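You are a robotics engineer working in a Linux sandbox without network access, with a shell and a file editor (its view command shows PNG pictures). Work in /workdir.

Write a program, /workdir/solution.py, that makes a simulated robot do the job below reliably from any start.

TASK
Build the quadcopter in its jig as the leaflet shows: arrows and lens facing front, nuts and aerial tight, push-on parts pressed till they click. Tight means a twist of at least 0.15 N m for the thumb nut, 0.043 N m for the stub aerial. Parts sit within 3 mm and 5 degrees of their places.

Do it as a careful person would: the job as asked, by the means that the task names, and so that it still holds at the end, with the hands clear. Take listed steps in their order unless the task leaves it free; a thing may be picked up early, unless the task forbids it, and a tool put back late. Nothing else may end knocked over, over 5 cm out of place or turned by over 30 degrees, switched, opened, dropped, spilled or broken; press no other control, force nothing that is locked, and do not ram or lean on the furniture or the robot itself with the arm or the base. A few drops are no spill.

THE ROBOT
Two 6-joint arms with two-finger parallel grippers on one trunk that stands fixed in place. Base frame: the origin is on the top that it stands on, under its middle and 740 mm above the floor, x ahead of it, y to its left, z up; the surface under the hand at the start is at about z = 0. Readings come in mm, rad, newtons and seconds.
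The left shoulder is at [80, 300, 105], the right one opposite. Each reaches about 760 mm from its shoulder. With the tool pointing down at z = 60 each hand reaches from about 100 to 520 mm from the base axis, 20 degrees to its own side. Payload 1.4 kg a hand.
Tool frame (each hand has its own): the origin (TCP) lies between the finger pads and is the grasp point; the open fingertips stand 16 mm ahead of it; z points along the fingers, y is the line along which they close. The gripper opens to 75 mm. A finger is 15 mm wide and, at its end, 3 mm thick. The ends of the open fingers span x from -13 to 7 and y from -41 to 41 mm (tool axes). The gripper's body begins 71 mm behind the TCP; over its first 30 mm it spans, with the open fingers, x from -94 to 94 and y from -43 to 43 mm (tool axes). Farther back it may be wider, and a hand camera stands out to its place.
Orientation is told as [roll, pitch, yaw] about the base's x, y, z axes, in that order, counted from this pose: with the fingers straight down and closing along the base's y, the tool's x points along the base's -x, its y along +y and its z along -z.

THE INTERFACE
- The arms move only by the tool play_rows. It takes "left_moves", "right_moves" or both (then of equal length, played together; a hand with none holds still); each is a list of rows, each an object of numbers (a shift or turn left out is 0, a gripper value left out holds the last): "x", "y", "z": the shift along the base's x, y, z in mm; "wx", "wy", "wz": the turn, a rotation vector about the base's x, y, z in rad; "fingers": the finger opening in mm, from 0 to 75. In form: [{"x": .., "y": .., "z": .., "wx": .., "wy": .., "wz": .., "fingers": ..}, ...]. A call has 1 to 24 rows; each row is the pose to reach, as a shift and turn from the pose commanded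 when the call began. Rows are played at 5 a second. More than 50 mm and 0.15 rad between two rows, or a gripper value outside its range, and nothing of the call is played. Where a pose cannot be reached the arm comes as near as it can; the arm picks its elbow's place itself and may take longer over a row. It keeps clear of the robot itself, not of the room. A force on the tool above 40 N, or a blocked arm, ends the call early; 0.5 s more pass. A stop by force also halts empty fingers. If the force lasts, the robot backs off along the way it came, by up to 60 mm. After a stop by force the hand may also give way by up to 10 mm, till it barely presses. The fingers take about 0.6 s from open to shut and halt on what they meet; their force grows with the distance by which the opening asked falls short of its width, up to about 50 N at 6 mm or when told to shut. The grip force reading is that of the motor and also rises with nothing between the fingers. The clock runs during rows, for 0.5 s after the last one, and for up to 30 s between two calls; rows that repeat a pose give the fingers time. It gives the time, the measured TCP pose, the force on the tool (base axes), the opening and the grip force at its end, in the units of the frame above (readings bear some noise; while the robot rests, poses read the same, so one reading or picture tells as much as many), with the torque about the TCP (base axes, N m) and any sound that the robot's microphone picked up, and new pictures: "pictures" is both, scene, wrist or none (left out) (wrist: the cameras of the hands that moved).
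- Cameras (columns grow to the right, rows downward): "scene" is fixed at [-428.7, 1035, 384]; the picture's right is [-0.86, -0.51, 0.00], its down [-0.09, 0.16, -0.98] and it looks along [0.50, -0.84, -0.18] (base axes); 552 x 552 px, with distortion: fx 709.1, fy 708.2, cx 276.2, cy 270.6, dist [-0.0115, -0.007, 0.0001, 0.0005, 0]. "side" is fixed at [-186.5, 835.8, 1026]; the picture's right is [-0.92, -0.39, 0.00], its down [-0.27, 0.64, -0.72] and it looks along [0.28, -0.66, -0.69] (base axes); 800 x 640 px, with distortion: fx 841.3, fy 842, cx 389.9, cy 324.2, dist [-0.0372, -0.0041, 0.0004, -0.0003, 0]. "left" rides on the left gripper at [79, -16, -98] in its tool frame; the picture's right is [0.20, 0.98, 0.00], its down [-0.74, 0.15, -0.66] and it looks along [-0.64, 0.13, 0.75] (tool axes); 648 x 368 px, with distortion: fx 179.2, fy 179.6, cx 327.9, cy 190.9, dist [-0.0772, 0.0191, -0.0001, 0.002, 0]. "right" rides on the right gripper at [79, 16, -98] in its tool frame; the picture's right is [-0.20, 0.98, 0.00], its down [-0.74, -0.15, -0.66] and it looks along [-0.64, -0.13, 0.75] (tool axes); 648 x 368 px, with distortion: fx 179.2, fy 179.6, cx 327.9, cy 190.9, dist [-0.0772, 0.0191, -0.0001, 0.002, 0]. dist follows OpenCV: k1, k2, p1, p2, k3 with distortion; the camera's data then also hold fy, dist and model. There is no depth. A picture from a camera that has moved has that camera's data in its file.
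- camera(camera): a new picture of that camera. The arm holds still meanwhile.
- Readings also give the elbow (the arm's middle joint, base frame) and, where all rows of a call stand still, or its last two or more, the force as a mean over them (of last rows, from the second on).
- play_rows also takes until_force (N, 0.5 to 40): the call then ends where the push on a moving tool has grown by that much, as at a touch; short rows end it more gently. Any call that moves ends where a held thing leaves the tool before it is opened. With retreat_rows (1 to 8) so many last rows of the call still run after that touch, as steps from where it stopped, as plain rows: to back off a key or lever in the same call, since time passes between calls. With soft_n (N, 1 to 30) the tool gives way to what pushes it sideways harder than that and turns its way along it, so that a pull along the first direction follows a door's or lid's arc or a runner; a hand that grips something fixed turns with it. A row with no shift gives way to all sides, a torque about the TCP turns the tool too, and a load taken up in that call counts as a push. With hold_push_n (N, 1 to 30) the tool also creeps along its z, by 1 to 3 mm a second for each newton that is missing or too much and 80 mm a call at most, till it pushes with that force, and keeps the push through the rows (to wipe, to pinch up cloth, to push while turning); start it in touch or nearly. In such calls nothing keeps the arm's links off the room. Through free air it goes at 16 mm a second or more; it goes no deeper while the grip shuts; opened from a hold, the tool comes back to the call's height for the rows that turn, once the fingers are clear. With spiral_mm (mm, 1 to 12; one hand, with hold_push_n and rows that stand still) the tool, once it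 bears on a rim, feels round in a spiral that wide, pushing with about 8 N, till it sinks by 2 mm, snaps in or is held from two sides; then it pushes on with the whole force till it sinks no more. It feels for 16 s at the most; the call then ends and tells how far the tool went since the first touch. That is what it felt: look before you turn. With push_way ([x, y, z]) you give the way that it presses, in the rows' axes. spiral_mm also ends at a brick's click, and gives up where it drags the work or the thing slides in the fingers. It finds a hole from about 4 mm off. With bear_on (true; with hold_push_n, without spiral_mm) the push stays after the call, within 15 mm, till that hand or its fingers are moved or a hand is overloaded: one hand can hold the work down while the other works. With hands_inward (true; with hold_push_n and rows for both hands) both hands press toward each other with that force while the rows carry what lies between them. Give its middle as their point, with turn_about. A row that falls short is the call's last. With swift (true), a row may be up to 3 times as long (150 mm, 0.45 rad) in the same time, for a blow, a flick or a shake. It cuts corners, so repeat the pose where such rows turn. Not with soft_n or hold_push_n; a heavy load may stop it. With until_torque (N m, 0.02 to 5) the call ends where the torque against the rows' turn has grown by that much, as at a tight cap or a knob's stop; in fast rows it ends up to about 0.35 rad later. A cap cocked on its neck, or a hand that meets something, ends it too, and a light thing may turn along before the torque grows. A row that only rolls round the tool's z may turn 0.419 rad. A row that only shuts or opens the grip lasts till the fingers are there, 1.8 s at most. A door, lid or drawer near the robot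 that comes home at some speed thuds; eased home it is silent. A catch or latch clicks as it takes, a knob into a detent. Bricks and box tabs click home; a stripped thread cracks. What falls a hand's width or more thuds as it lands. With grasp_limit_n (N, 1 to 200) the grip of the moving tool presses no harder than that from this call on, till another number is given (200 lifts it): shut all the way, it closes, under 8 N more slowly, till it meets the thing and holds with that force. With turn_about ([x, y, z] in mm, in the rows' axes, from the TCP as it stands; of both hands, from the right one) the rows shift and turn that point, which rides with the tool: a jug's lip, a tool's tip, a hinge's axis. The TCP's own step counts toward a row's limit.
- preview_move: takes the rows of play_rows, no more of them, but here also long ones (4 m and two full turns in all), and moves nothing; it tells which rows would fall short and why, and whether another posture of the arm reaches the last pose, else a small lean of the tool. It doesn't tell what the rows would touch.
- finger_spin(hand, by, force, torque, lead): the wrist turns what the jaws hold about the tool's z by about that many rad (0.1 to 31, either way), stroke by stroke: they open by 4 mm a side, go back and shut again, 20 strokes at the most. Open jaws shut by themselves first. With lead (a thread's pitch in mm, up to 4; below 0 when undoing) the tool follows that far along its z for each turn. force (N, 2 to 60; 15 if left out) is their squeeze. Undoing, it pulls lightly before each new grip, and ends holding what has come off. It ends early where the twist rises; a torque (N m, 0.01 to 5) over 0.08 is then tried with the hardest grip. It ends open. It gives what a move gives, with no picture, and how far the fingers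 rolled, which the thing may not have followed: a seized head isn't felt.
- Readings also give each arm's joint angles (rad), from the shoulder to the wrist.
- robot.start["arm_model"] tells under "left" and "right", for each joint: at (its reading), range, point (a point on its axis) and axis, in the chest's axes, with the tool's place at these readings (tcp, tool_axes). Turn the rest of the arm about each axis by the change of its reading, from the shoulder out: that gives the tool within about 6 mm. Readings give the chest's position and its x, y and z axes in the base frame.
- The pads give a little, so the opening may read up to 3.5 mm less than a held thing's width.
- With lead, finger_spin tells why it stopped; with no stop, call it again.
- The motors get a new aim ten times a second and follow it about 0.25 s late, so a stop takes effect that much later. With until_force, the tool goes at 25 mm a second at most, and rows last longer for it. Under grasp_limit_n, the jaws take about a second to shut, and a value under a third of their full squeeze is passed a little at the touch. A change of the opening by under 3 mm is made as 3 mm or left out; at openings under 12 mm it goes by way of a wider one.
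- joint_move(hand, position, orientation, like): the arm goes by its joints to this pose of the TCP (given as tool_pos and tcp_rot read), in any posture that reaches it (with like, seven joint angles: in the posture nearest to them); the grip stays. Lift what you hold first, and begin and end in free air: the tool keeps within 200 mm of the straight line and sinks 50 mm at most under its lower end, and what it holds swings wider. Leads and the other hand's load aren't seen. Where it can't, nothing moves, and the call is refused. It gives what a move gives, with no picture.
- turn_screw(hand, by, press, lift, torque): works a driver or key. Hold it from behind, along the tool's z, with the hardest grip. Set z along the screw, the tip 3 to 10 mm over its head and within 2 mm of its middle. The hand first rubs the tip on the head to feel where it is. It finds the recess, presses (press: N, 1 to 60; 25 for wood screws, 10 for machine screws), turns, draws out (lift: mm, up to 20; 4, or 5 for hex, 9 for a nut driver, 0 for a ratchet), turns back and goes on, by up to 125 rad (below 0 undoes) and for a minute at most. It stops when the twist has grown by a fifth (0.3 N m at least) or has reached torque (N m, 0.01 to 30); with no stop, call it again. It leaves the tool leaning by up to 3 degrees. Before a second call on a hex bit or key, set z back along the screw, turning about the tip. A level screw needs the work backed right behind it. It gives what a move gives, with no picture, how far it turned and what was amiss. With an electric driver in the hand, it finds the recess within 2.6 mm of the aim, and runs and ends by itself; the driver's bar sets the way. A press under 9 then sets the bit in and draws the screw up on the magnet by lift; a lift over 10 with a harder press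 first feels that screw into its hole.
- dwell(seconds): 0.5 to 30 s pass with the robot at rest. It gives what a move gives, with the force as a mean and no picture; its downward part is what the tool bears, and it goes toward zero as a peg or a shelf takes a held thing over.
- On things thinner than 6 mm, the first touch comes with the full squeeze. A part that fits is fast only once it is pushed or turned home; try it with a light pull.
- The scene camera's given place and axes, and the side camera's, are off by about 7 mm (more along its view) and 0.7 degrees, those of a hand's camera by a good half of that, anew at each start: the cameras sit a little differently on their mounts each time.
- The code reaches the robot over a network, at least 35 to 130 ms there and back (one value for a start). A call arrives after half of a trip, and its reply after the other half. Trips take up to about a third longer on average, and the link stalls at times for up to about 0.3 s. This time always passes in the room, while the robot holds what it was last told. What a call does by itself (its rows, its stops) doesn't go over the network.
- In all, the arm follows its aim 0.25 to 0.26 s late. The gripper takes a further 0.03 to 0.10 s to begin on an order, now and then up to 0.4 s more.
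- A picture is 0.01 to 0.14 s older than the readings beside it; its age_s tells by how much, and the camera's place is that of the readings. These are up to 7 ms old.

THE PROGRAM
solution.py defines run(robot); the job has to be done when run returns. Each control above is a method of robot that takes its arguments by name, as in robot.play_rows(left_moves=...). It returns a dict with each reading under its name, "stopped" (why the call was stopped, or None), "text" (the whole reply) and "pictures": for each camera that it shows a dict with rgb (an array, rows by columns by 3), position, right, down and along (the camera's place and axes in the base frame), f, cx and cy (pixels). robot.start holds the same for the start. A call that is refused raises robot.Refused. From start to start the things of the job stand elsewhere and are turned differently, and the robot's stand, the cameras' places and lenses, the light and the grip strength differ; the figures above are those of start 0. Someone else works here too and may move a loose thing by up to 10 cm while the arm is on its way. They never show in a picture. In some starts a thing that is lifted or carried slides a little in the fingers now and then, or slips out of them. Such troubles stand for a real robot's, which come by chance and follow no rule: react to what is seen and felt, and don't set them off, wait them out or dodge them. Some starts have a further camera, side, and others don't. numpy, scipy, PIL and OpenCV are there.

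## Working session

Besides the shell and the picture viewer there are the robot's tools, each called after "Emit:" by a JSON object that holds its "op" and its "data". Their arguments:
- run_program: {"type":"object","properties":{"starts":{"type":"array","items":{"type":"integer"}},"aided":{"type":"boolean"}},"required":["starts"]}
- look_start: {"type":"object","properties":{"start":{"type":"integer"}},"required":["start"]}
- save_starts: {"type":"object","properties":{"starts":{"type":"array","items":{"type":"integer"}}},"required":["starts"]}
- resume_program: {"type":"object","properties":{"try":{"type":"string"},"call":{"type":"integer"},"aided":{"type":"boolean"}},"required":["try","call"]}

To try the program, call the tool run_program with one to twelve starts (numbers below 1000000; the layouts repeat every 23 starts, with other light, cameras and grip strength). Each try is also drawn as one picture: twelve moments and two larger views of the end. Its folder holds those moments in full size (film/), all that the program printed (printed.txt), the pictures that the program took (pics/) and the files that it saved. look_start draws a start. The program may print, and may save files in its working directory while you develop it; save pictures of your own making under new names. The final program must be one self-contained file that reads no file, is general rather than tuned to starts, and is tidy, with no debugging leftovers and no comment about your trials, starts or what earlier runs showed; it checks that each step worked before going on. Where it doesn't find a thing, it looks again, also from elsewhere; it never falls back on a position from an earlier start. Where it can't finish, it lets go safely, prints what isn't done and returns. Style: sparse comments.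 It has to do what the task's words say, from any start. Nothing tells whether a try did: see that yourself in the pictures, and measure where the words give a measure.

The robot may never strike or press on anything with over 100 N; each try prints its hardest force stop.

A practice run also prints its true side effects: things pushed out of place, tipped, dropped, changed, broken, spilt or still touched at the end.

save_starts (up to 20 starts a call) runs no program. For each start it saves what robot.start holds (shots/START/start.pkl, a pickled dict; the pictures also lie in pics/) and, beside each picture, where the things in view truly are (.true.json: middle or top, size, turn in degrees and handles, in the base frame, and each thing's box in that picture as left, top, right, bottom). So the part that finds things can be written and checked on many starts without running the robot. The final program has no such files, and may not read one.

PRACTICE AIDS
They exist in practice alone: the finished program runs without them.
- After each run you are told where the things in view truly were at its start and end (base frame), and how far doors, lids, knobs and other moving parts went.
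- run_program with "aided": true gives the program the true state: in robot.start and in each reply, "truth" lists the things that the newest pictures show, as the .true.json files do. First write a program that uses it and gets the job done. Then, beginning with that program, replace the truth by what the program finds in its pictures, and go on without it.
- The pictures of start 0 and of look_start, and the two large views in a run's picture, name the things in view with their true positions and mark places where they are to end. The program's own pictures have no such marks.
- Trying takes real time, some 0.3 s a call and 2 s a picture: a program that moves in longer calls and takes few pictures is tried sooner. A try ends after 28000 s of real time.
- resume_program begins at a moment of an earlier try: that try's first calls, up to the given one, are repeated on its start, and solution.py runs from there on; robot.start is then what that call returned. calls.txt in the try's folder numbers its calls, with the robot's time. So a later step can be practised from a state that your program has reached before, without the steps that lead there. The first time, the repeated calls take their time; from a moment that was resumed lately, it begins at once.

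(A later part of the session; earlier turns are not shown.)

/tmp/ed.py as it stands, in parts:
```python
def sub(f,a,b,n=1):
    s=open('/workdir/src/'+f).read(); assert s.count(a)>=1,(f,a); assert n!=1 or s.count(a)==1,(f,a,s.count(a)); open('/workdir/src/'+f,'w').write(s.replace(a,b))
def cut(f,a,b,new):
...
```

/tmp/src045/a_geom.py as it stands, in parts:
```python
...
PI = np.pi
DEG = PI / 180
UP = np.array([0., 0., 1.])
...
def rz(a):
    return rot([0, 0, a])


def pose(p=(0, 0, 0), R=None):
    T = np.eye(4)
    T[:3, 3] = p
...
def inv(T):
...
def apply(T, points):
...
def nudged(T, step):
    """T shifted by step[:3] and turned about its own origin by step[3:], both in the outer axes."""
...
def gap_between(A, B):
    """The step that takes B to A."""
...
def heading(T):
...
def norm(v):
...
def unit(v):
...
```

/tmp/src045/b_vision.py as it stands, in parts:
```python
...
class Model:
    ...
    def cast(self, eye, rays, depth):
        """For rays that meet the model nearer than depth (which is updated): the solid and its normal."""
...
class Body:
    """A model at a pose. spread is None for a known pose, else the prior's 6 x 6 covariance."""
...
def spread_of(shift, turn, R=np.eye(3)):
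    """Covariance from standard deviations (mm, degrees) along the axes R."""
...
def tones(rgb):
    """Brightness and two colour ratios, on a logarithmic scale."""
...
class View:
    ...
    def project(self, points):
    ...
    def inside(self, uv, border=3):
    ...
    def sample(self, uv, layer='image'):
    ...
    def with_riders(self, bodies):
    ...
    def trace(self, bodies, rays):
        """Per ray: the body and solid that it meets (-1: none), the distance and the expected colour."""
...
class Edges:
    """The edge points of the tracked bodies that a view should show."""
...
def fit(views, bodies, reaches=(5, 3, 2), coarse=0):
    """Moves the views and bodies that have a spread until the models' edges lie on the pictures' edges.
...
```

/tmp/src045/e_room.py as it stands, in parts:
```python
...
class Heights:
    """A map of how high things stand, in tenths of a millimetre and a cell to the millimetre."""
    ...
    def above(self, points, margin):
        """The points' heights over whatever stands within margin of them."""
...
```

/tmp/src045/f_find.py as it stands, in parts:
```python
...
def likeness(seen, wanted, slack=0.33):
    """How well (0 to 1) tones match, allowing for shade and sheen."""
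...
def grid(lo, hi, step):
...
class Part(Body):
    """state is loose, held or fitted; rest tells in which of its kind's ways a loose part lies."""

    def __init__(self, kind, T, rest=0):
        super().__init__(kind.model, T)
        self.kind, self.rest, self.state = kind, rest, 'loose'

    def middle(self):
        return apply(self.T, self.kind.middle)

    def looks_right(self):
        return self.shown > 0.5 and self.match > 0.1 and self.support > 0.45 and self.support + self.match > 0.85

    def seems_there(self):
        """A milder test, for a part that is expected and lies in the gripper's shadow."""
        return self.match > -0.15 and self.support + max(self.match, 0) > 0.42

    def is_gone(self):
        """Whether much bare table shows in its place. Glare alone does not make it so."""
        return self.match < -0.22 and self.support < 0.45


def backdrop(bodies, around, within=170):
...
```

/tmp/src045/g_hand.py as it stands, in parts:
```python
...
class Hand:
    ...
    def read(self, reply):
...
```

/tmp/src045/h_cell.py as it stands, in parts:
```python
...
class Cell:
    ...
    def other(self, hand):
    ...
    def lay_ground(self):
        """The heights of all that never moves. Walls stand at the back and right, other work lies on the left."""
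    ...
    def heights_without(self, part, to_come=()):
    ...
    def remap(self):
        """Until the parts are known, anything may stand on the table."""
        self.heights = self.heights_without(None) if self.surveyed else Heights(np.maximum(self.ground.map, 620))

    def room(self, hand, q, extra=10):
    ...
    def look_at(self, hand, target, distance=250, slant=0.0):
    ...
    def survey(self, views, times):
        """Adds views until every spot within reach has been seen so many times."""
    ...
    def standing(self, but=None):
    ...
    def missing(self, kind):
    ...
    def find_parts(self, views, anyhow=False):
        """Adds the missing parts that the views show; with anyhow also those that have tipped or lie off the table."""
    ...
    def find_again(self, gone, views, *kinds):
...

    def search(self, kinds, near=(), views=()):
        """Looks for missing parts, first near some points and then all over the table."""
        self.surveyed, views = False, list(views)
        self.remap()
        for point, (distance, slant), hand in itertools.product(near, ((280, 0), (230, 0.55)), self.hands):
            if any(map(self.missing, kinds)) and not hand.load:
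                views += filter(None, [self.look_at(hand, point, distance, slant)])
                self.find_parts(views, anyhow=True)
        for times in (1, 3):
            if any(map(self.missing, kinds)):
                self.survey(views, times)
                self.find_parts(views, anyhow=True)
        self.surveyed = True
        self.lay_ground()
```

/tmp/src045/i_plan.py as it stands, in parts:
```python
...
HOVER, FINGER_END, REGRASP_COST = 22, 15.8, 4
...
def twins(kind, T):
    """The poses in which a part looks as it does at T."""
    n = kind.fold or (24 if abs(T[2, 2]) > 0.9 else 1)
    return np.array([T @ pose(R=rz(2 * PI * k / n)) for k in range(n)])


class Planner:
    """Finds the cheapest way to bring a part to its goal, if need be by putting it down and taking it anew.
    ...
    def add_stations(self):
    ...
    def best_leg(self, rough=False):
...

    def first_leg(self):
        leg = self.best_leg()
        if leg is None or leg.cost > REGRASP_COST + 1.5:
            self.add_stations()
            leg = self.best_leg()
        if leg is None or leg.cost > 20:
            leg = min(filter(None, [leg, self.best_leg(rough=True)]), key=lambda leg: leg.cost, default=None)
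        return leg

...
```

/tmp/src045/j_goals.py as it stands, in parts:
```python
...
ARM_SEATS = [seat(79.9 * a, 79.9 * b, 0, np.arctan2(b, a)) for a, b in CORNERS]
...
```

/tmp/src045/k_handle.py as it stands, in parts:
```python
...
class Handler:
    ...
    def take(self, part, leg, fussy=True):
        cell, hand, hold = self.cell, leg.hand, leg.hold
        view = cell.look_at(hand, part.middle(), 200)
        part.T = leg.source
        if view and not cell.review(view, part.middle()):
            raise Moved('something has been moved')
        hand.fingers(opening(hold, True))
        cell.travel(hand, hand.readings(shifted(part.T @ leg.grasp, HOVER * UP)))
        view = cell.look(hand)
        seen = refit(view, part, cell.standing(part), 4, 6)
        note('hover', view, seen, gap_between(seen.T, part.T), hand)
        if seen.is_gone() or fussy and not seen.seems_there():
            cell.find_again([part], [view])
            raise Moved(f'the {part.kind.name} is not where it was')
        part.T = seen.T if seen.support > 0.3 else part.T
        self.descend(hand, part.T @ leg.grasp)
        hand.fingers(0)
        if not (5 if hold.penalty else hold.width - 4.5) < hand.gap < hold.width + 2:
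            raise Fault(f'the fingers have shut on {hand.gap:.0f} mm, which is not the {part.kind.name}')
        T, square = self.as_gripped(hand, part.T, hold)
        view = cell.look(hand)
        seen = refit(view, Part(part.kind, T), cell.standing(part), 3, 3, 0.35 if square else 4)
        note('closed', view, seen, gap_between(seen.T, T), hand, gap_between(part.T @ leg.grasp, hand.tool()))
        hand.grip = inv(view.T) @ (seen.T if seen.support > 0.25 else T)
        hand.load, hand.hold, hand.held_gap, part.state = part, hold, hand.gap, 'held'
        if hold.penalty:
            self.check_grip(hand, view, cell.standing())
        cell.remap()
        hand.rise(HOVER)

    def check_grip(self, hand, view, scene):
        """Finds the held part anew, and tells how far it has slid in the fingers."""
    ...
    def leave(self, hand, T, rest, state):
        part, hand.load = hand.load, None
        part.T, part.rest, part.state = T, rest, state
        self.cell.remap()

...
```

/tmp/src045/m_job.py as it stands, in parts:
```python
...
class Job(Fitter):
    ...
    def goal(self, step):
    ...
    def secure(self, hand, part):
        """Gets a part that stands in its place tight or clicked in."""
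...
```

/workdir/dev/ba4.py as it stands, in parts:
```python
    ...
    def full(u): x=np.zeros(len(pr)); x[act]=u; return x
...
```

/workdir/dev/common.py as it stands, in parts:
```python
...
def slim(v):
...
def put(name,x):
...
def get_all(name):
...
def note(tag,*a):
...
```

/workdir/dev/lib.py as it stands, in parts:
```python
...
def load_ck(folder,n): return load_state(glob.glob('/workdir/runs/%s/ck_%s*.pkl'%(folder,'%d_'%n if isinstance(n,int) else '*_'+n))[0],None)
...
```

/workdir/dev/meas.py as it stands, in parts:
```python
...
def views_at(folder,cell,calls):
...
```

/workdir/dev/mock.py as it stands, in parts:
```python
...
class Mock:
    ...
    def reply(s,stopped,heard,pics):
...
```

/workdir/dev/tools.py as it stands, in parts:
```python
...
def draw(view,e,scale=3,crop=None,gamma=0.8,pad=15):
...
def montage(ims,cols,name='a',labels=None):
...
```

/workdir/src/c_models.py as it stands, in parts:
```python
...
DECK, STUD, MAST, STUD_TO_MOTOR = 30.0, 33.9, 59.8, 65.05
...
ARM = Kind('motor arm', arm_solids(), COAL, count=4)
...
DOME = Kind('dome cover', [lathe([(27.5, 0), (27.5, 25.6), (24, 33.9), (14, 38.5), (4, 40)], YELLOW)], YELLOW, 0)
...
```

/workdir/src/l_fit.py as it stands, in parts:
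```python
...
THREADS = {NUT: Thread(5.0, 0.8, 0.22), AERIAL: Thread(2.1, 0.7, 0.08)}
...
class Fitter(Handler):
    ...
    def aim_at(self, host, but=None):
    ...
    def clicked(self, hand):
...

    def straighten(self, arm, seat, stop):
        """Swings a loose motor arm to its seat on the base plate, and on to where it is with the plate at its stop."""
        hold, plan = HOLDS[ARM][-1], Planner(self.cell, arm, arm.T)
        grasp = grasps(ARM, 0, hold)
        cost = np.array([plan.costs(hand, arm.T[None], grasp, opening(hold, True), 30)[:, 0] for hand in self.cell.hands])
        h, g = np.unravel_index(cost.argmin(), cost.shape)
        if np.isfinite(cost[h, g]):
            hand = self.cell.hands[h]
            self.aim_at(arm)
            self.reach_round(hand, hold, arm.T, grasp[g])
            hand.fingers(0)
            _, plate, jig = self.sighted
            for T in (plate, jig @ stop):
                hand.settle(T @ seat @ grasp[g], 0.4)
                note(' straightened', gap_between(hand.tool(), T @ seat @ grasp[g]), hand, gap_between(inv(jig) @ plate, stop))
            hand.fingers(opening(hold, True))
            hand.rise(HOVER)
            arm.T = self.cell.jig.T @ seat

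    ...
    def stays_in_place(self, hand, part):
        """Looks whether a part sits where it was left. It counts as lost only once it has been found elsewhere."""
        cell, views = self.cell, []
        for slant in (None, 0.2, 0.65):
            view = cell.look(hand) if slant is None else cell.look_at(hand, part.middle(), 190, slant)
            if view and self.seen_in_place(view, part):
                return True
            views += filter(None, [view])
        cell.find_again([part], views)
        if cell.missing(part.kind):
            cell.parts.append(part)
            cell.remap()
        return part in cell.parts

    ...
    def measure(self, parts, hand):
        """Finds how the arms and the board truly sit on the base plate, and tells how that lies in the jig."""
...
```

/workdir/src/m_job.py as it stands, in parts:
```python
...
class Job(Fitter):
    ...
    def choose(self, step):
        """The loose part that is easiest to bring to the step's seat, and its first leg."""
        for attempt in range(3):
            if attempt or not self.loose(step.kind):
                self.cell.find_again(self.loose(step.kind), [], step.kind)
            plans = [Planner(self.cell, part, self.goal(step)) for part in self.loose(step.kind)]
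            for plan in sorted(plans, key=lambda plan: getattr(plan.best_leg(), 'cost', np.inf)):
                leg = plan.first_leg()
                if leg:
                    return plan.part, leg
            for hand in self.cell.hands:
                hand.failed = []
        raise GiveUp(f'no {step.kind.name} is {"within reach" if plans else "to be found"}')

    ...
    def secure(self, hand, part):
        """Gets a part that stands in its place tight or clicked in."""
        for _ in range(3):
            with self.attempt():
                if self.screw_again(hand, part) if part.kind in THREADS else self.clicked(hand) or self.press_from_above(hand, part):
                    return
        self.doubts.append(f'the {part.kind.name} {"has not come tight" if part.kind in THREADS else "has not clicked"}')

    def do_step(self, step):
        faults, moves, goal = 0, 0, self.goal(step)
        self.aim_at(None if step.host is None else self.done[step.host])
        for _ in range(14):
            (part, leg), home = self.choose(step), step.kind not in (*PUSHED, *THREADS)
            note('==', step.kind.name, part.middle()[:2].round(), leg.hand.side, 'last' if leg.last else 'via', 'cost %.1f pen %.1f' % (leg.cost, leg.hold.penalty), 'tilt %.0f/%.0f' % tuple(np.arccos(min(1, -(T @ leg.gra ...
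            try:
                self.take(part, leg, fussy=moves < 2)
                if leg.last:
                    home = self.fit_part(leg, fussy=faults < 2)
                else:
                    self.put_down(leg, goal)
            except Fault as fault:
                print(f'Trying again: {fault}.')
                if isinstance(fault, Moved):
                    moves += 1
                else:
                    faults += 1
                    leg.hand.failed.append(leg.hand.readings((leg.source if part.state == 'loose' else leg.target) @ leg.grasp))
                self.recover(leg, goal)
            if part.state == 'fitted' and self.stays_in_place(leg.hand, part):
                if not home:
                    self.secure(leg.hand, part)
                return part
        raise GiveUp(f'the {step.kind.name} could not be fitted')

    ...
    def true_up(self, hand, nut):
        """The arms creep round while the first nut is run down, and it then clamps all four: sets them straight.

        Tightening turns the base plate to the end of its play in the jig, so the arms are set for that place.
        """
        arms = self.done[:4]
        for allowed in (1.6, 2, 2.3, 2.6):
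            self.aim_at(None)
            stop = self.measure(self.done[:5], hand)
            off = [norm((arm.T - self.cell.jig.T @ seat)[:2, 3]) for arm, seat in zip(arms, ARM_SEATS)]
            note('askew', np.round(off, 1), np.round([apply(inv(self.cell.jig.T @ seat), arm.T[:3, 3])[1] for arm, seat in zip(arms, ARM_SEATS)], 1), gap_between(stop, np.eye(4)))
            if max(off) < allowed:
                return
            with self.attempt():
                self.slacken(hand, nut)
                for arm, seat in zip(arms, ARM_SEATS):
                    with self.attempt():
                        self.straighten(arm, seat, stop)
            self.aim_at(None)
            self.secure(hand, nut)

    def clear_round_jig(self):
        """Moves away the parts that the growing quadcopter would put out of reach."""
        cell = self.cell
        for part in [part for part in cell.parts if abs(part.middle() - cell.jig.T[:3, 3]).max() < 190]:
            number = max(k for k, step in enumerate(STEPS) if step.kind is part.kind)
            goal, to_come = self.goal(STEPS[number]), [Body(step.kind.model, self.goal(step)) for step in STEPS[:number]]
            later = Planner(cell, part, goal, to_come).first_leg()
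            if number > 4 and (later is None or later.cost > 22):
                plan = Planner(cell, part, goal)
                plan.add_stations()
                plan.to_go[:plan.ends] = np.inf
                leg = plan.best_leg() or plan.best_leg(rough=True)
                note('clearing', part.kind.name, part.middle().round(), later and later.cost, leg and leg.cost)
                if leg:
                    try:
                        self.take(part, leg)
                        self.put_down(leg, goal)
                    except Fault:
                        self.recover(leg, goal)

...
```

```bash
cd /workdir && cat dev/mock.py | head -150
```

```text
exec(open('dev/lib.py').read()); exec(open('dev/full.py').read())
def cell_for(s):
    if s<8: return load_layout(s)
    c=load_state(glob.glob('runs/02[12]_start%d/ck_*_stock.pkl'%s)[0],None)
    for h in c.hands: h.q=h.aim=PARKED
    return c
class Mock:
    class Refused(Exception): pass
    def __init__(s,layout,seed,trouble):
        s.c=cell_for(layout); s.rng=np.random.default_rng(seed); s.p=trouble; s.t=0
        s.S=pickle.load(open('shots/0/start.pkl','rb'))
        s.T={h:toolT(s.S,h) for h in SIDES}; s.cmd=dict(s.T); s.gap={h:75. for h in SIDES}; s.held={h:None for h in SIDES}; s.F={h:0 for h in SIDES}
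        s.parts=s.c.parts; s.seats=[(st.kind,s.c.jig.T@st.seat) for st in STEPS]; s.rays={}
        for p in s.parts: p.turned=0; p.clicked=False; p.fine=skin(p.model.solids,2.5); p.stubborn=s.rng.random()<3*s.p
        s.start=s.reply(None,None,[])
    def reply(s,stopped,heard,pics):
        r=dict(time_s=s.t,stopped=stopped,heard=heard,text='',pictures={h:s.render(h) for h in pics})
        for h in SIDES:
            r.update({h+'_tool_pos':s.T[h][:3,3],h+'_tcp_rot':Rotation.from_matrix(s.T[h][:3,:3]@DOWN).as_euler('xyz'),h+'_finger_gap':s.gap[h],h+'_force':[0,0,s.F[h]],h+'_torque':[0,0,0],h+'_joint angles':[0]*7})
        return r
    def true(s,h):
        return s.c.cal.tool(h,joints(h,s.T[h]))
    def render(s,h):
        pic=dict(s.S['pictures'][h]); v=View(pic,np.eye(4))
        if h not in s.rays: s.rays[h]=np.float32(v.rays(grid((0,0),v.size,1))).reshape(368,648,3)
        tool=s.true(h); v.T=tool@MOUNT[h]; R=s.rays[h]@np.float32(v.T[:3,:3].T); eye=v.T[:3,3]
        P=np.float32(eye)+R*(-np.float32(eye[2])/np.minimum(R[...,2],-0.02))[...,None]
        im=np.where((s.c.off_table(P).max(-1)<0)[...,None],np.float32(TABLE),np.float32([150,130,110]))
        L=P[...,:2]@rz(s.c.table_turn)[:2,:2]; f,lo,hi=s.c.leaflet
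        im[(L[...,0]>f)&(L[...,0]<f+200)&(L[...,1]>lo)&(L[...,1]<hi)]=(200,195,185)
        depth=np.full((368,648),1e5)
        for b in [s.c.jig,*s.parts,Body(gripper_model(round(s.gap[h])),tool)]:
            loc=apply(inv(v.T)@b.T,b.model.corners)
            if loc[:,2].max()<5: continue
            uv=v.pixels(loc); a=np.clip(uv.min(0)-6,0,v.size).astype(int); e=np.clip(uv.max(0)+6,0,v.size).astype(int)
            if (e<=a).any(): continue
            for y in range(a[1],e[1],40):
                sl=np.s_[y:min(y+40,e[1]),a[0]:e[0]]; w,_,d,col=v.trace([b],np.float64(R[sl].reshape(-1,3))); sh=depth[sl].shape
                m=d.reshape(sh)<depth[sl]; depth[sl][m]=d.reshape(sh)[m]; im[sl][m]=col.reshape(*sh,3)[m]
        pic['rgb']=np.uint8(np.clip(cv2.GaussianBlur(im,(0,0),0.7)+s.rng.normal(0,1.5,im.shape[:2])[...,None],0,255)); return pic
    def seat_of(s,p):
        for k,T in s.seats:
            if k is p.kind and norm((p.T-T)[:2,3])<4 and p.T[2,3]<T[2,3]+25: return T
    def drop(s,p):
        T=s.seat_of(p)
        if T is not None:
            p.T=shifted(p.T,T[:3,3]-p.T[:3,3]+UP*(p.kind in PUSHED and not p.clicked)); return
        if abs(p.middle()-s.c.jig.T[:3,3])[:2].max()<120: p.T=shifted(p.T,np.r_[s.free_spot(p.middle(),200)-p.middle()[:2],0])
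        r=int(np.argmax([max(X[2,:3]@p.T[2,:3] for X in ([T] if p.kind.fold else [T@pose(R=rz(a)) for a in np.arange(24)*PI/12])) for T in p.kind.rests]))
        if p.kind.fold: turn=heading(p.T@inv(p.kind.rests[r]))
        else: turn=np.arctan2(p.T[1,2],p.T[0,2])-np.arctan2(p.kind.rests[r][1,2],p.kind.rests[r][0,2])
        p.T=resting(p.kind,r,p.middle(),turn)
    def free_spot(s,at,r):
        for _ in range(500):
            x=at[:2]+s.rng.uniform(-r,r,2)
            if abs(x-s.c.jig.T[:2,3]).max()>135 and 130<x[0]<430 and abs(x[1])<300 and min(norm(x-q.middle()[:2]) for q in s.parts)>55: return x
        return at[:2]
    def play_rows(s,pictures='none',swift=False,until_torque=None,**moves):
        (name,rows),=moves.items(); h=name[:-6]; assert 1<=len(rows)<=24
        steps=np.array([[0]*6]+[[r[k] for k in ROW_KEYS] for r in rows]); k=3 if swift else 1
        for a,b in zip(steps,steps[1:]):
            if norm(b[:3]-a[:3])>50*k or norm(rotvec(rot(b[3:])@rot(a[3:]).T))>0.15*k: print('MOCK refused',a,b); raise s.Refused('too long')
        T0,stopped,heard=s.cmd[h],None,None
        for row,st in zip(rows,steps[1:]):
            s.t+=0.2; before=s.T[h]; s.cmd[h]=s.T[h]=nudged(T0,st); s.F[h]=0
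            q=joints(h,s.T[h])
            if not slack(q)>-0.03: print('MOCK out of range',q); s.cmd[h]=s.T[h]=before; stopped='blocked'; break
            tool=s.true(h)
            if s.held[h]:
                p,G=s.held[h]; T=s.seat_of(p); p.T=tool@G
                if T is None: pen=-apply(p.T,p.model.corners)[:,2].min()
                else:
                    th=THREADS.get(p.kind); pen=T[2,3]-p.T[2,3]+(max(th.length-p.turned*th.pitch/2/PI,0) if th else 1.2*(p.kind in PUSHED and not p.clicked))
                    if th and pen>-2:
                        p.turned+=max(-gap_between(s.T[h],before)[5],0)
                        if until_torque and p.turned*th.pitch/2/PI>th.length+p.stubborn*1.25*th.length: stopped='torque'
                    if p.kind in PUSHED and not p.clicked and pen*0.6>15 and not p.stubborn: p.clicked=True; heard='snap'
                if pen>0:
                    s.T[h]=shifted(s.T[h],pen*UP); s.F[h]=0.6*pen
                    if pen>4 and p.kind not in THREADS: s.T[h]=before
                    p.T=s.true(h)@G
                elif pen<-30 and T is None and s.rng.random()<s.p/40: print('MOCK slip',p.kind.name); s.held[h]=None; s.gap[h]=0.; s.drop(p); stopped='slipped'
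            elif s.gap[h]<9:
                for p in s.parts:
                    pen=p.T[2,3]+p.model.corners[:,2].max()-apply(tool,[0,0,15.8])[2]
                    if p.kind in PUSHED and s.seat_of(p) is not None and norm((p.T[:3,3]-apply(s.c.cal.tool(h,joints(h,before)),[0,0,15.8]))[:2])<8 and pen>0:
                        s.T[h]=before if pen>3 else shifted(s.T[h],pen*UP); s.F[h]=0.6*pen
                        if pen*0.6>15 and not p.clicked: p.clicked=True; heard='snap'
            if 'fingers' in row:
                g=row['fingers']; assert 0<=g<=75
                if s.held[h] and g>s.gap[h]: p=s.held[h][0]; s.held[h]=None; s.drop(p)
                elif g<s.gap[h] and not s.held[h]:
                    for p in s.parts:
                        L=apply(inv(tool)@p.T,p.fine); L=L[(abs(L[:,0])<6.5)&(L[:,2]<15.8)&(L[:,2]>-12)&(abs(L[:,1])<s.gap[h]/2)]
                        if len(L)>3 and np.ptp(L[:,1])>g+1:
                            p.T=shifted(p.T,-tool[:3,1]*(L[:,1].min()+L[:,1].max())/2); g=np.ptp(L[:,1])-1.2; s.held[h]=p,inv(tool)@p.T; break
                    if g>9 and not s.held[h] and s.rng.random()<s.p:
                        p=min((p for p in s.parts if s.seat_of(p) is None),key=lambda p:norm(p.middle()-tool[:3,3]))
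                        p.T=shifted(p.T,np.r_[s.free_spot(p.middle(),80)-p.middle()[:2],0]); print('MOCK moved',p.kind.name)
                if not s.held[h] or g>0: s.gap[h]=g
            if stopped: s.cmd[h]=s.T[h]; break
        s.t+=0.6
        return s.reply(stopped,heard,[h]*(pictures=='wrist'))
_init=Exception.__init__
def _fi(self,*a): _init(self,*a); print('   FAULT',a,' < '.join('%s:%d'%(f.name,f.lineno) for f in traceback.extract_stack()[-2:-7:-1]))
Fault.__init__=_fi
if __name__=='__main__':
    m=Mock(int(sys.argv[1]),int(sys.argv[2]),float(sys.argv[3])); os.makedirs('/tmp/mock',exist_ok=True); os.chdir('/tmp/mock'); print('rss',rss())
    finish_run(Job(Cell(Counted(m))))
    print('unseated',[p.kind.name for p in m.parts if m.seat_of(p) is None],'unclicked',[p.kind.name for p in m.parts if p.kind in PUSHED and not p.clicked])
```

```bash
cd /workdir && cat > /tmp/e1.py <<'EOF'
exec(open('/tmp/ed.py').read())
sub('f_find.py','''    """state is loose, held or fitted; rest tells in which of its kind's ways a loose part lies."""

    def __init__(self, kind, T, rest=0):
        super().__init__(kind.model, T)
        self.kind, self.rest, self.state = kind, rest, 'loose'
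''','''    """state is loose, held or fitted; rest tells in which of its kind's ways a loose part lies.

    A perched part lies on something other than the table, and only roughly in that way.
    """

    perched = False

    def __init__(self, kind, T, rest=0):
        super().__init__(kind.model, T)
        self.kind, self.rest, self.state = kind, rest, 'loose'
''')
open('/workdir/src/f_find.py','a').write('''

# ---------------------------------------------------------------- finding a part that has fallen onto something

def speckles(kind, count=160):
    """Points strewn over a part's outside, from its middle, with their normals and solids."""
    rng, found = np.random.default_rng(0), []
    for eye in kind.middle + 400 * unit(rng.normal(size=(200, 3))):
        rays, depth = unit(kind.middle + kind.radius * rng.uniform(-1, 1, (80, 3)) - eye), np.full(80, 1e5)
        solid, normal = kind.model.cast(eye, rays, depth)
        found.append(np.c_[eye + rays * depth[:, None] - kind.middle, normal, solid][solid >= 0])
    found, kept = np.vstack(found), []
    places, away = np.c_[found[:, :3], 3 * found[:, 3:6]], np.inf
    for _ in range(count):
        kept.append(np.argmax(away))
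        away = np.minimum(away, norm(places - places[kept[-1]]))
    return found[kept, :3], found[kept, 3:6], found[kept, 6].astype(int)


class Clues:
    """Where a view shows a kind's colours in places in which the known things do not account for them."""

    def __init__(self, view, kind, known):
        pixels = grid((0.5, 0.5), view.size, 2)
        _, _, depth, colour = view.trace(view.with_riders(known), view.rays(pixels))
        seen, expected = view.sample(pixels, 'tones'), tones(colour).reshape(*pixels.shape[:2], 3)
        usual = np.max([likeness(seen, np.roll(expected, shift, (0, 1)), 0.22) for shift in itertools.product((-1, 0, 1), repeat=2)]
                       + [view.sample(pixels, 'bare')], 0)
        like = np.max([[likeness(seen, tones(shade * own)) for own in kind.model.colours] for shade in (1, 0.68)], 0)
        self.gains = like * (1 - usual) * view.free[::2, ::2] - (1 - like) * (0.1 + 0.6 * usual)
        self.view, self.depth = view, depth.reshape(usual.shape)

    def scores(self, points, normals, solids):
        """How well surface points (poses by points) suit the view."""
        to_eye, uv = self.view.T[:3, 3] - points, self.view.project(points)
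        distance = norm(to_eye)
        j, i = np.moveaxis((np.clip(uv, 0, self.view.size - 1) / 2).astype(int), -1, 0)
        shown = self.view.inside(uv) & (distance < self.depth[i, j] + 6)
        return 4 * (self.gains[solids, i, j] * shown * np.maximum((to_eye * normals).sum(-1) / distance, 0)).mean(-1)


def perches(views, kind, known, heights, near, reach):
    """Poses near a point, on whatever stands there, in which a part suits the views: score and pose, the best first."""
    rng, (points, normals, solids) = np.random.default_rng(0), speckles(kind)
    clues = [Clues(view, kind, known) for view in views]

    def rated(at, R):
        world, facing = (v @ R.transpose(0, 2, 1) for v in (points, normals))
        world += at[:, None]
        afloat = abs(heights.above(world, 0).min(1))
        return (np.mean([clue.scores(world, facing, solids) for clue in clues], 0)
                - 0.006 * np.minimum(afloat, 12) + 0.02 * np.minimum(world[..., 2].min(1), 0))

    def turns(n, spread):
        return Rotation.from_rotvec(rng.normal(size=(n, 3)) * spread).as_matrix()

    found = []
    for rest in np.resize(np.r_[0, 0:len(kind.rests)], 30):
        R = turns(2000, [0.3, 0.3, 0]) @ turns(2000, [0, 0, 10]) @ kind.rests[rest][:3, :3]
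        at = near * [1, 1, 0] + rng.uniform(-reach, reach, (2000, 3)) * [1, 1, 0]
        at[:, 2] = -heights.above(points @ R.transpose(0, 2, 1) + at[:, None], 0).min(1)
        best = np.argsort(-rated(at, R))[:4]
        found.append((at[best], R[best]))
    at, R = map(np.concatenate, zip(*found))
    score = rated(at, R)
    for size in np.geomspace(1, 0.15, 300):
        new_at, new_R = at + rng.normal(size=at.shape) * 4 * size, turns(len(R), 5 / min(kind.radius, 30) * size) @ R
        new = rated(new_at, new_R)
        better = new > score
        at[better], R[better], score[better] = new_at[better], new_R[better], new[better]
    return [(score[k], pose(at[k], R[k]) @ pose(-kind.middle)) for k in np.argsort(-score)]
''')
EOF
python /tmp/e1.py && cat > /tmp/t5.py <<'EOF'
exec(open('dev/meas.py').read().split("if __name__")[0])
folder='045_start98'; cell=load_ck(folder,'s0')
P=get_all('runs/%s/plays.pkl'%folder)
calls=[p['n'] for p in P if p['n']>78 and len(p['aims'])==1 and not p['fingers']][:5]
print(calls); views=views_at(folder,cell,calls); print([v.file for v in views])
cell.parts=[p for p in cell.parts if not (p.kind is ARM and norm(p.middle()[:2]-[430,187])<5)]
near=np.array([406,188,0.]); t=time.time()
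F=perches(views,ARM,cell.standing(),cell.heights_without(None),near,90); print(time.time()-t)
for s,T in F[:25]: print('%.3f'%s,apply(T,ARM.middle).round(),'head %.0f'%(heading(T)/DEG),T[2,:3])
ims=[]
for v in views:
    b=Body(ARM.model,F[0][1]); e=Edges(v,[b]+backdrop(cell.standing(),near)); e.seen=e.uv; e.score=np.ones(len(e.uv)); e.miss=0*e.score
    c=v.project(apply(b.T,ARM.middle)).astype(int); c=np.clip(c,[90,70],v.size-[90,70]); box_=(c[0]-90,c[1]-70,c[0]+90,c[1]+70)
    ims+=[draw(v,None,2,box_),draw(v,e,2,box_)]
montage(ims,4)
EOF
cat dev/tools.py | head -40; python /tmp/t5.py
```

```text
import pickle,json,glob,sys,time,os
np.set_printoptions(precision=2,suppress=True,linewidth=170)
def draw(view,e,scale=3,crop=None,gamma=0.8,pad=15):
    uv=e.uv if e is not None else np.zeros((0,2))
    if crop is None:
        if len(uv)==0: crop=(0,0,648,368)
        else:
            lo=np.maximum(uv.min(0)-pad,0).astype(int); hi=np.minimum(uv.max(0)+pad,view.size).astype(int); crop=(*lo,*hi)
    x0,y0,x1,y1=crop
    im=(255*np.clip(view.layers().image[y0:y1,x0:x1]/255,0,1)**gamma).astype(np.uint8)
    im=cv2.resize(im,None,fx=scale,fy=scale,interpolation=cv2.INTER_CUBIC)
    for k,p in enumerate(uv):
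        q=(p-[x0,y0]+0.5)*scale-0.5
        good=hasattr(e,'miss') and e.score[k]>0.25 and abs(e.miss[k])<0.8
        cv2.circle(im,(int(q[0]*8),int(q[1]*8)),6,(0,255,0) if good else (255,0,255),-1,cv2.LINE_AA,3)
    return im[:,:,::-1].copy()
def montage(ims,cols,name='a',labels=None):
    h=max(i.shape[0] for i in ims); w=max(i.shape[1] for i in ims)
    W=np.zeros((((len(ims)+cols-1)//cols)*h,cols*w,3),np.uint8)
    for i,im in enumerate(ims):
        im=im.copy()
        if labels: cv2.putText(im,str(labels[i]),(3,12),0,0.42,(0,255,255),1)
        W[i//cols*h:i//cols*h+im.shape[0],i%cols*w:i%cols*w+im.shape[1]]=im
    cv2.imwrite('/workdir/pics/%s.png'%name,W)
def rectify(c,o,a,b,ra,rb,S,grid=10,gamma=0.7):
    A=np.arange(ra[0],ra[1],1/S*np.sign(ra[1]-ra[0])); B=np.arange(rb[0],rb[1],1/S*np.sign(rb[1]-rb[0]))
    P=np.array(o)+A[None,:,None]*np.array(a)+B[:,None,None]*np.array(b)
    uv=c.project(P).astype(np.float32)
    im=cv2.remap(c.layers().image,uv[...,0],uv[...,1],cv2.INTER_CUBIC)
    im=(255*np.clip(im/255.,0,1)**gamma).astype(np.uint8)
    if grid:
        for v in range(int(np.ceil(min(ra)/grid))*grid,int(max(ra))+1,grid):
            x=int(abs(v-ra[0])*S); cv2.putText(im,str(v),(x-6,10),0,0.3,(255,255,0),1)
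            for w in range(int(np.ceil(min(rb)/grid))*grid,int(max(rb))+1,grid):
                y=int(abs(w-rb[0])*S)
                if x<im.shape[1] and y<im.shape[0]: im[y:y+2,x:x+2]=(0,255,255)
        for w in range(int(np.ceil(min(rb)/grid))*grid,int(max(rb))+1,grid): cv2.putText(im,str(w),(0,int(abs(w-rb[0])*S)+3),0,0.3,(255,255,0),1)
    return im[:,:,::-1].copy()
def fit_dims(make,D,keys,groups,reach=2,rounds=3,sig=3.0,verbose=True):
    """groups: list of (views,bodies); bodies[0] uses the model being measured."""
[80, 84, 87, 90, 93]
['runs/045_start98/pics/104_left.json', 'runs/045_start98/pics/108_left.json', 'runs/045_start98/pics/112_left.json', 'runs/045_start98/pics/116_right.json', 'runs/045_start98/pics/120_left.json']
22.15263295173645
0.205 [389. 185.  26.] head -163 [ 0.27 -0.09  0.96]
0.204 [386. 186.  30.] head -165 [ 0.32 -0.01  0.95]
0.201 [389. 185.  27.] head -162 [ 0.28 -0.09  0.96]
0.199 [388. 186.  28.] head -163 [ 0.3  -0.    0.95]
0.193 [388. 185.  28.] head -163 [ 0.29 -0.19  0.94]
0.186 [389. 186.  25.] head -161 [ 0.26 -0.01  0.97]
0.184 [387. 186.  30.] head -167 [ 0.32 -0.23  0.92]
0.177 [385. 185.  34.] head -163 [0.4  0.09 0.91]
0.176 [385. 185.  30.] head -166 [ 0.31 -0.32  0.89]
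0.172 [389. 185.  25.] head -161 [0.26 0.16 0.95]
0.146 [384. 184.  34.] head -158 [0.35 0.58 0.74]
0.138 [385. 186.  32.] head -158 [0.32 0.7  0.64]
0.131 [386. 187.  27.] head -159 [0.26 0.57 0.78]
0.122 [384. 187.  32.] head -159 [0.34 0.79 0.51]
0.106 [386. 185.  33.] head -154 [0.35 0.85 0.38]
0.085 [384. 184.  32.] head -169 [ 0.35 -0.72  0.6 ]
0.077 [390. 188.  31.] head -169 [ 0.39 -0.85 -0.36]
0.066 [386. 187.  35.] head -169 [ 0.42 -0.87 -0.27]
0.055 [386. 187.  31.] head -171 [ 0.34 -0.92  0.18]
0.049 [387. 185.  36.] head -159 [ 0.5   0.48 -0.72]
0.027 [397. 188.  30.] head -152 [ 0.39  0.64 -0.66]
0.021 [399. 190.  19.] head -170 [ 0.18 -0.91 -0.38]
0.020 [392. 182.  31.] head -151 [ 0.36  0.84 -0.4 ]
0.017 [410. 191.  13.] head -170 [ 0.07 -0.95 -0.31]
0.011 [415. 191.  20.] head 18 [-0.3   0.85 -0.43]
```

View /workdir/pics/a.png

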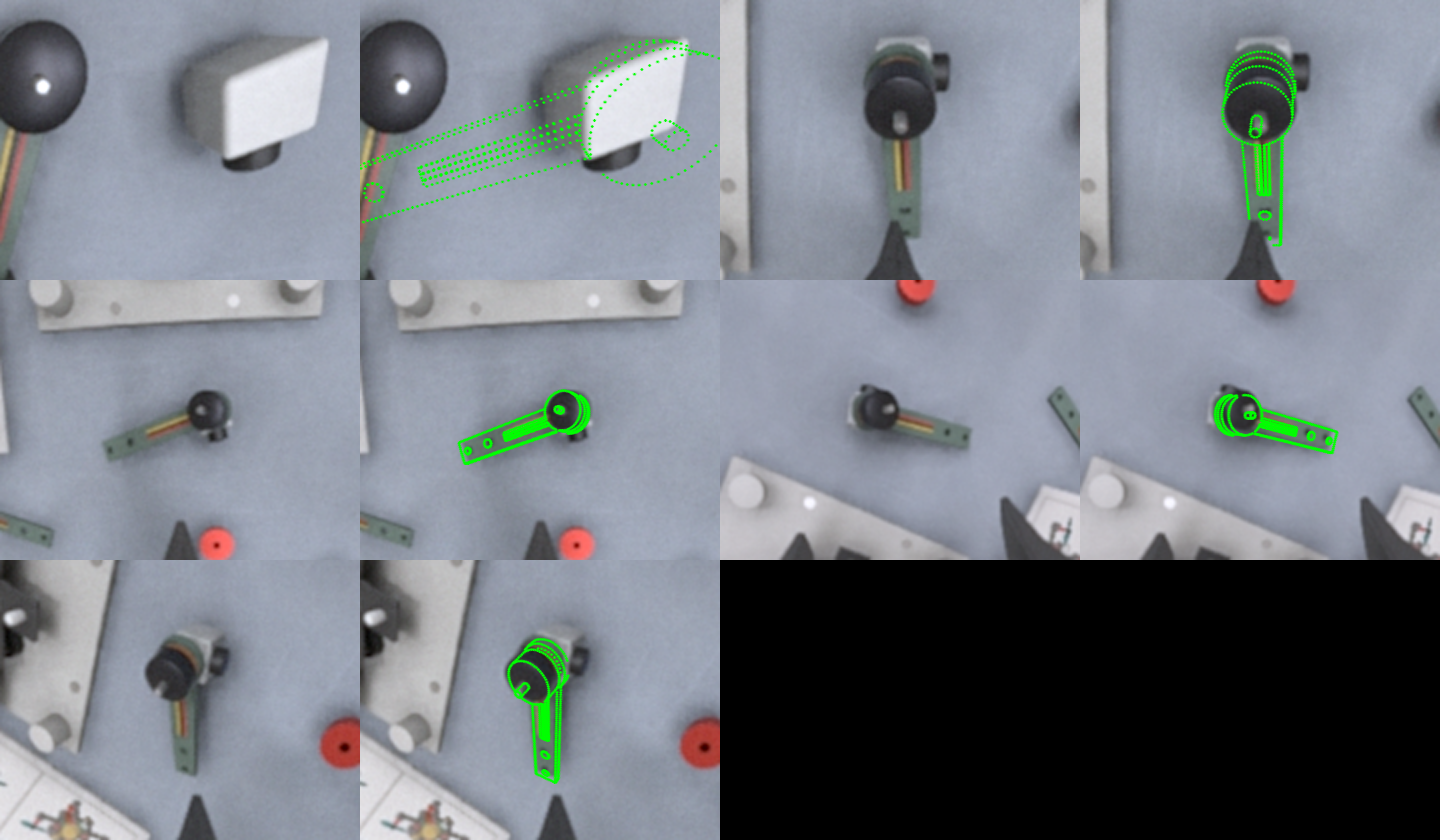

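```bash
cd /workdir && cat > /tmp/e2.py <<'EOF'
exec(open('/tmp/ed.py').read())
open('/workdir/src/f_find.py','a').write('''

def perched_part(views, kind, known, heights, near):
    """The part on which the views agree, lying on whatever stands near a point, or None."""
    found, known = [], backdrop(known, near, 330)
    for score, T in perches(views, kind, known, heights, near)[:6]:
        if score > 0.06:
            part, free = Part(kind, T), [copy.copy(view) for view in views]
            for view in free:
                view.spread = spread_of(0.6, 0.15)
            part.spread = spread_of(3, 7)
            fit(free, [part, *known], (4, 2.5, 1.5))
            note('perch', kind.name, 'score %.2f' % score, part, part.middle().round(), part.T[2, :3])
            found += [(part.support + score, part.T)] * int(part.support > 0.33 and part.support + score > 0.55)
    if not found:
        return None
    T, turns = max(found, key=lambda f: f[0])[1], kind.fold or 72
    ways = itertools.product([T @ pose(R=rz(2 * PI * k / turns)) for k in range(turns)], range(len(kind.rests)))
    part = Part(kind, *max(ways, key=lambda way: way[0][2, :3] @ kind.rests[way[1]][2, :3]))
    part.perched = True
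    return part
''')
sub('f_find.py','def perches(views, kind, known, heights, near, reach):','def perches(views, kind, known, heights, near):')
sub('f_find.py','''    found = []
    for rest in np.resize(np.r_[0, 0:len(kind.rests)], 30):
        R = turns(2000, [0.3, 0.3, 0]) @ turns(2000, [0, 0, 10]) @ kind.rests[rest][:3, :3]
        at = near * [1, 1, 0] + rng.uniform(-reach, reach, (2000, 3)) * [1, 1, 0]
''','''    found = []
    for rest, reach in zip(np.resize(np.r_[0, 0:len(kind.rests)], 30), np.linspace(50, 120, 30)):
        R = turns(2000, [0.3, 0.3, 0]) @ turns(2000, [0, 0, 10]) @ kind.rests[rest][:3, :3]
        at = (near + rng.uniform(-reach, reach, (2000, 3))) * [1, 1, 0]
''')
sub('h_cell.py','''        self.heights = self.heights_without(None) if self.surveyed else Heights(np.maximum(self.ground.map, 620))
''','''        known = self.heights_without(None) if self.jig else self.ground
        self.heights = known if self.surveyed else Heights(np.maximum(known.map, 620))
''')
cut('h_cell.py','    def search(self, kinds',None,'''    def search_round(self, kinds, point, views):
        """Looks for missing parts round a point, on the table and on whatever stands there."""
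        for (distance, slant), hand in itertools.product(((280, 0), (230, 0.55)), self.hands):
            if any(map(self.missing, kinds)) and not hand.load:
                views += filter(None, [self.look_at(hand, point, distance, slant)])
                self.find_parts(views, anyhow=True)
        near = [view for view in views if view.inside(view.project(point), 25) and norm(view.T[:3, 3] - point) < 400][-5:]
        for kind in kinds:
            if self.missing(kind) and len(near) > 1:
                dump_perch(self, kind, near, point)  # DEV
                self.parts += filter(None, [perched_part(near, kind, self.standing(), self.heights_without(None), point)])

    def search(self, kinds, near=(), views=()):
        """Looks for missing parts, first near some points and then all over the table."""
        self.surveyed, views = False, list(views)
        self.remap()
        for points, times in (near, 1), ([self.jig.T[:3, 3] + DECK * UP], 3):
            for point in points:
                self.search_round(kinds, point, views)
            if any(map(self.missing, kinds)):
                self.survey(views, times)
                self.find_parts(views, anyhow=True)
        self.surveyed = True
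        self.lay_ground()
''')
sub('i_plan.py','n = kind.fold or (24 if abs(T[2, 2]) > 0.9 else 1)','n = kind.fold or (24 if abs(T[2, 2]) > 0.7 else 1)')
cut('i_plan.py','    def first_leg(self):','        if leg is None or leg.cost > 20:','''    def first_leg(self, aside=False):
        """With aside, or for a perched part, this leg ends on the table."""
        aside = aside or self.part.perched
        leg = None if aside else self.best_leg()
        if leg is None or leg.cost > REGRASP_COST + 1.5:
            self.add_stations()
            self.to_go[:self.ends] = np.inf if aside else 0
            leg = self.best_leg()
''')
sub('k_handle.py','''        if hold.penalty:
            self.check_grip(hand, view, cell.standing())''','''        if hold.penalty or part.perched:
            self.check_grip(hand, view, cell.standing())''')
sub('k_handle.py','part.T, part.rest, part.state = T, rest, state','part.T, part.rest, part.state, part.perched = T, rest, state, False')
sub('l_fit.py','''        cell.find_again([part], views)
        if cell.missing''','''        cell.find_again([part], views)
        cell.parts = [other for other in cell.parts if not (other.perched and norm(other.middle() - part.middle()) < 4)]
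        if cell.missing''')
sub('m_job.py','''key=lambda plan: getattr(plan.best_leg(), 'cost', np.inf)):''','''key=lambda plan: 0 if plan.part.perched else getattr(plan.best_leg(), 'cost', np.inf)):''')
sub('m_job.py','''                    return
        self.doubts.append(f'the {part.kind.name} {"has not come tight" if part.kind in THREADS else "has not clicked"}')
''','''                    return True
        return False

    def doubt(self, part):
        self.doubts.append(f'the {part.kind.name} {"has not come tight" if part.kind in THREADS else "has not clicked"}')
''')
sub('m_job.py','''        faults, moves, goal = 0, 0, self.goal(step)
        self.aim_at(None if step.host is None else self.done[step.host])
''','''        faults, moves, refits, goal = 0, 0, 0, self.goal(step)
        self.aim_at(None if step.host is None or step.kind is DOME else self.done[step.host])  # the dome hides its host
''')
sub('m_job.py','''                if not home:
                    self.secure(leg.hand, part)
                return part
''','''                if home or self.secure(leg.hand, part):
                    return part
                if part.kind in THREADS or refits == 2:
                    self.doubt(part)
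                    return part
                print(f'Trying again: the {part.kind.name} has not clicked.')
                part.state, part.perched, refits = 'loose', True, refits + 1
''')
sub('m_job.py','''        Tightening turns the base plate to the end of its play in the jig, so the arms are set for that place.
''','''        Tightening turns the base plate to the end of its play in the jig, so the arms are set to suit both.
''')
sub('m_job.py','''            stop = self.measure(self.done[:5], hand)
            off = [norm((arm.T - self.cell.jig.T @ seat)[:2, 3]) for arm, seat in zip(arms, ARM_SEATS)]
''','''            midway = nudged(np.eye(4), gap_between(self.measure(self.done[:5], hand), np.eye(4)) / 2)
            off = [norm((arm.T - self.cell.jig.T @ inv(midway) @ seat)[:2, 3]) for arm, seat in zip(arms, ARM_SEATS)]
''')
sub('m_job.py','gap_between(stop, np.eye(4)))','gap_between(midway, np.eye(4)))')
sub('m_job.py','self.straighten(arm, seat, stop)','self.straighten(arm, seat, midway)')
sub('m_job.py','''            self.secure(hand, nut)
''','''            if not self.secure(hand, nut):
                self.doubt(nut)
''')
sub('l_fit.py','''    def straighten(self, arm, seat, stop):
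        """Swings a loose motor arm to its seat on the base plate, and on to where it is with the plate at its stop."""''','''    def straighten(self, arm, seat, plate_in_jig):
        """Swings a loose motor arm to its seat on the base plate, and on to where that is with the plate as given."""''')
sub('l_fit.py','for T in (plate, jig @ stop):','for T in (plate, jig @ plate_in_jig):')
sub('l_fit.py','gap_between(inv(jig) @ plate, stop))','gap_between(inv(jig) @ plate, plate_in_jig))')
sub('m_job.py','''                plan = Planner(cell, part, goal)
                plan.add_stations()
                plan.to_go[:plan.ends] = np.inf
                leg = plan.best_leg() or plan.best_leg(rough=True)
''','''                leg = Planner(cell, part, goal).first_leg(aside=True)
''')
EOF
python /tmp/e2.py && cat >> dev/common.py <<'EOF'
def dump_perch(cell,kind,views,point):
    put('perch.pkl',dict(kind=kind.name,views=[dict(slim(v),free_bits=np.packbits(v.free)) for v in views],point=point,jig=cell.jig.T,known=[(p.kind.name,p.T) for p in cell.standing()[1:]],t=cell.hands[0].robot.t,truth=[h.reply.get('truth') for h in cell.hands]))
EOF
cat dev/e20.py; cat /tmp/cfg.py; ls runs/045_start100/ runs/045_start114/ | head -70
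```

```text
def arms_true(h,c):
    out={}
    for t in h.reply.get('truth',[]):
        d=np.array(t['centre'][:2])-c.jig.T[:2,3]
        if 'motor arm' in t['name']: out[CORNERS.index(tuple(np.sign(d)))]='%4d %4d %+d'%(*t['centre'][:2],wrap(t['yaw']-45,90))
        if 'board' in t['name']: out[4]='%4d %4d %d %+d t%d'%(*t['centre'],wrap(t['yaw'],90),t['tilt'])
    return ' | '.join(out.get(k,' '*12) for k in range(5))
_pl=Hand.play
LAST=['']
def _p2(self,aims,fingers=None,look=False,**how):
    r=_pl(self,aims,fingers,look,**how); s=arms_true(self,CELL[0])
    if s!=LAST[0]: print('   T',s,' F',self.force.round(0),'fingers' if fingers else '',r and r[:20])
    LAST[0]=s; return r
Hand.play=_p2
CELL=[None]
def run(robot):
    quiet(); c,robot=resume(robot,FOLDER,CALL); job=job_of(c); robot.cap=robot.t+900; CELL[0]=c
    try:
        Hand.play=_pl; job.done.append(job.do_step(STEPS[5])); checkpoint(job); Hand.play=_p2
        job.true_up(c.hand_out(),job.done[-1]); print('t',robot.t)
    except BaseException: traceback.print_exc(file=sys.stdout)
FOLDER,CALL='036_start73',229
runs/045_start100/:
calls.txt
ck_1029_s18.pkl
ck_1058_s19.pkl
ck_129_s1.pkl
ck_171_s2.pkl
ck_203_s3.pkl
ck_233_s4.pkl
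ck_264_s5.pkl
ck_428_s6.pkl
ck_499_s7.pkl
ck_552_s8.pkl
ck_619_s9.pkl
ck_661_s10.pkl
ck_68_s0.pkl
ck_697_s11.pkl
ck_729_s12.pkl
ck_796_s13.pkl
ck_855_s14.pkl
ck_928_s15.pkl
ck_959_s16.pkl
ck_993_s17.pkl
film
film.png
log.txt
notes.pkl
pics
plays.pkl
printed.txt
solution.py
views.pkl

runs/045_start114/:
calls.txt
ck_1003_s15.pkl
ck_1032_s16.pkl
ck_1082_s17.pkl
ck_1109_s18.pkl
ck_1159_s19.pkl
ck_140_s2.pkl
ck_194_s3.pkl
ck_245_s4.pkl
ck_270_s5.pkl
ck_439_s6.pkl
ck_522_s7.pkl
ck_606_s8.pkl
ck_64_s0.pkl
ck_678_s9.pkl
ck_722_s10.pkl
ck_753_s11.pkl
ck_782_s12.pkl
ck_832_s13.pkl
ck_930_s14.pkl
ck_93_s1.pkl
film
film.png
log.txt
notes.pkl
pics
plays.pkl
printed.txt
solution.py
views.pkl
```

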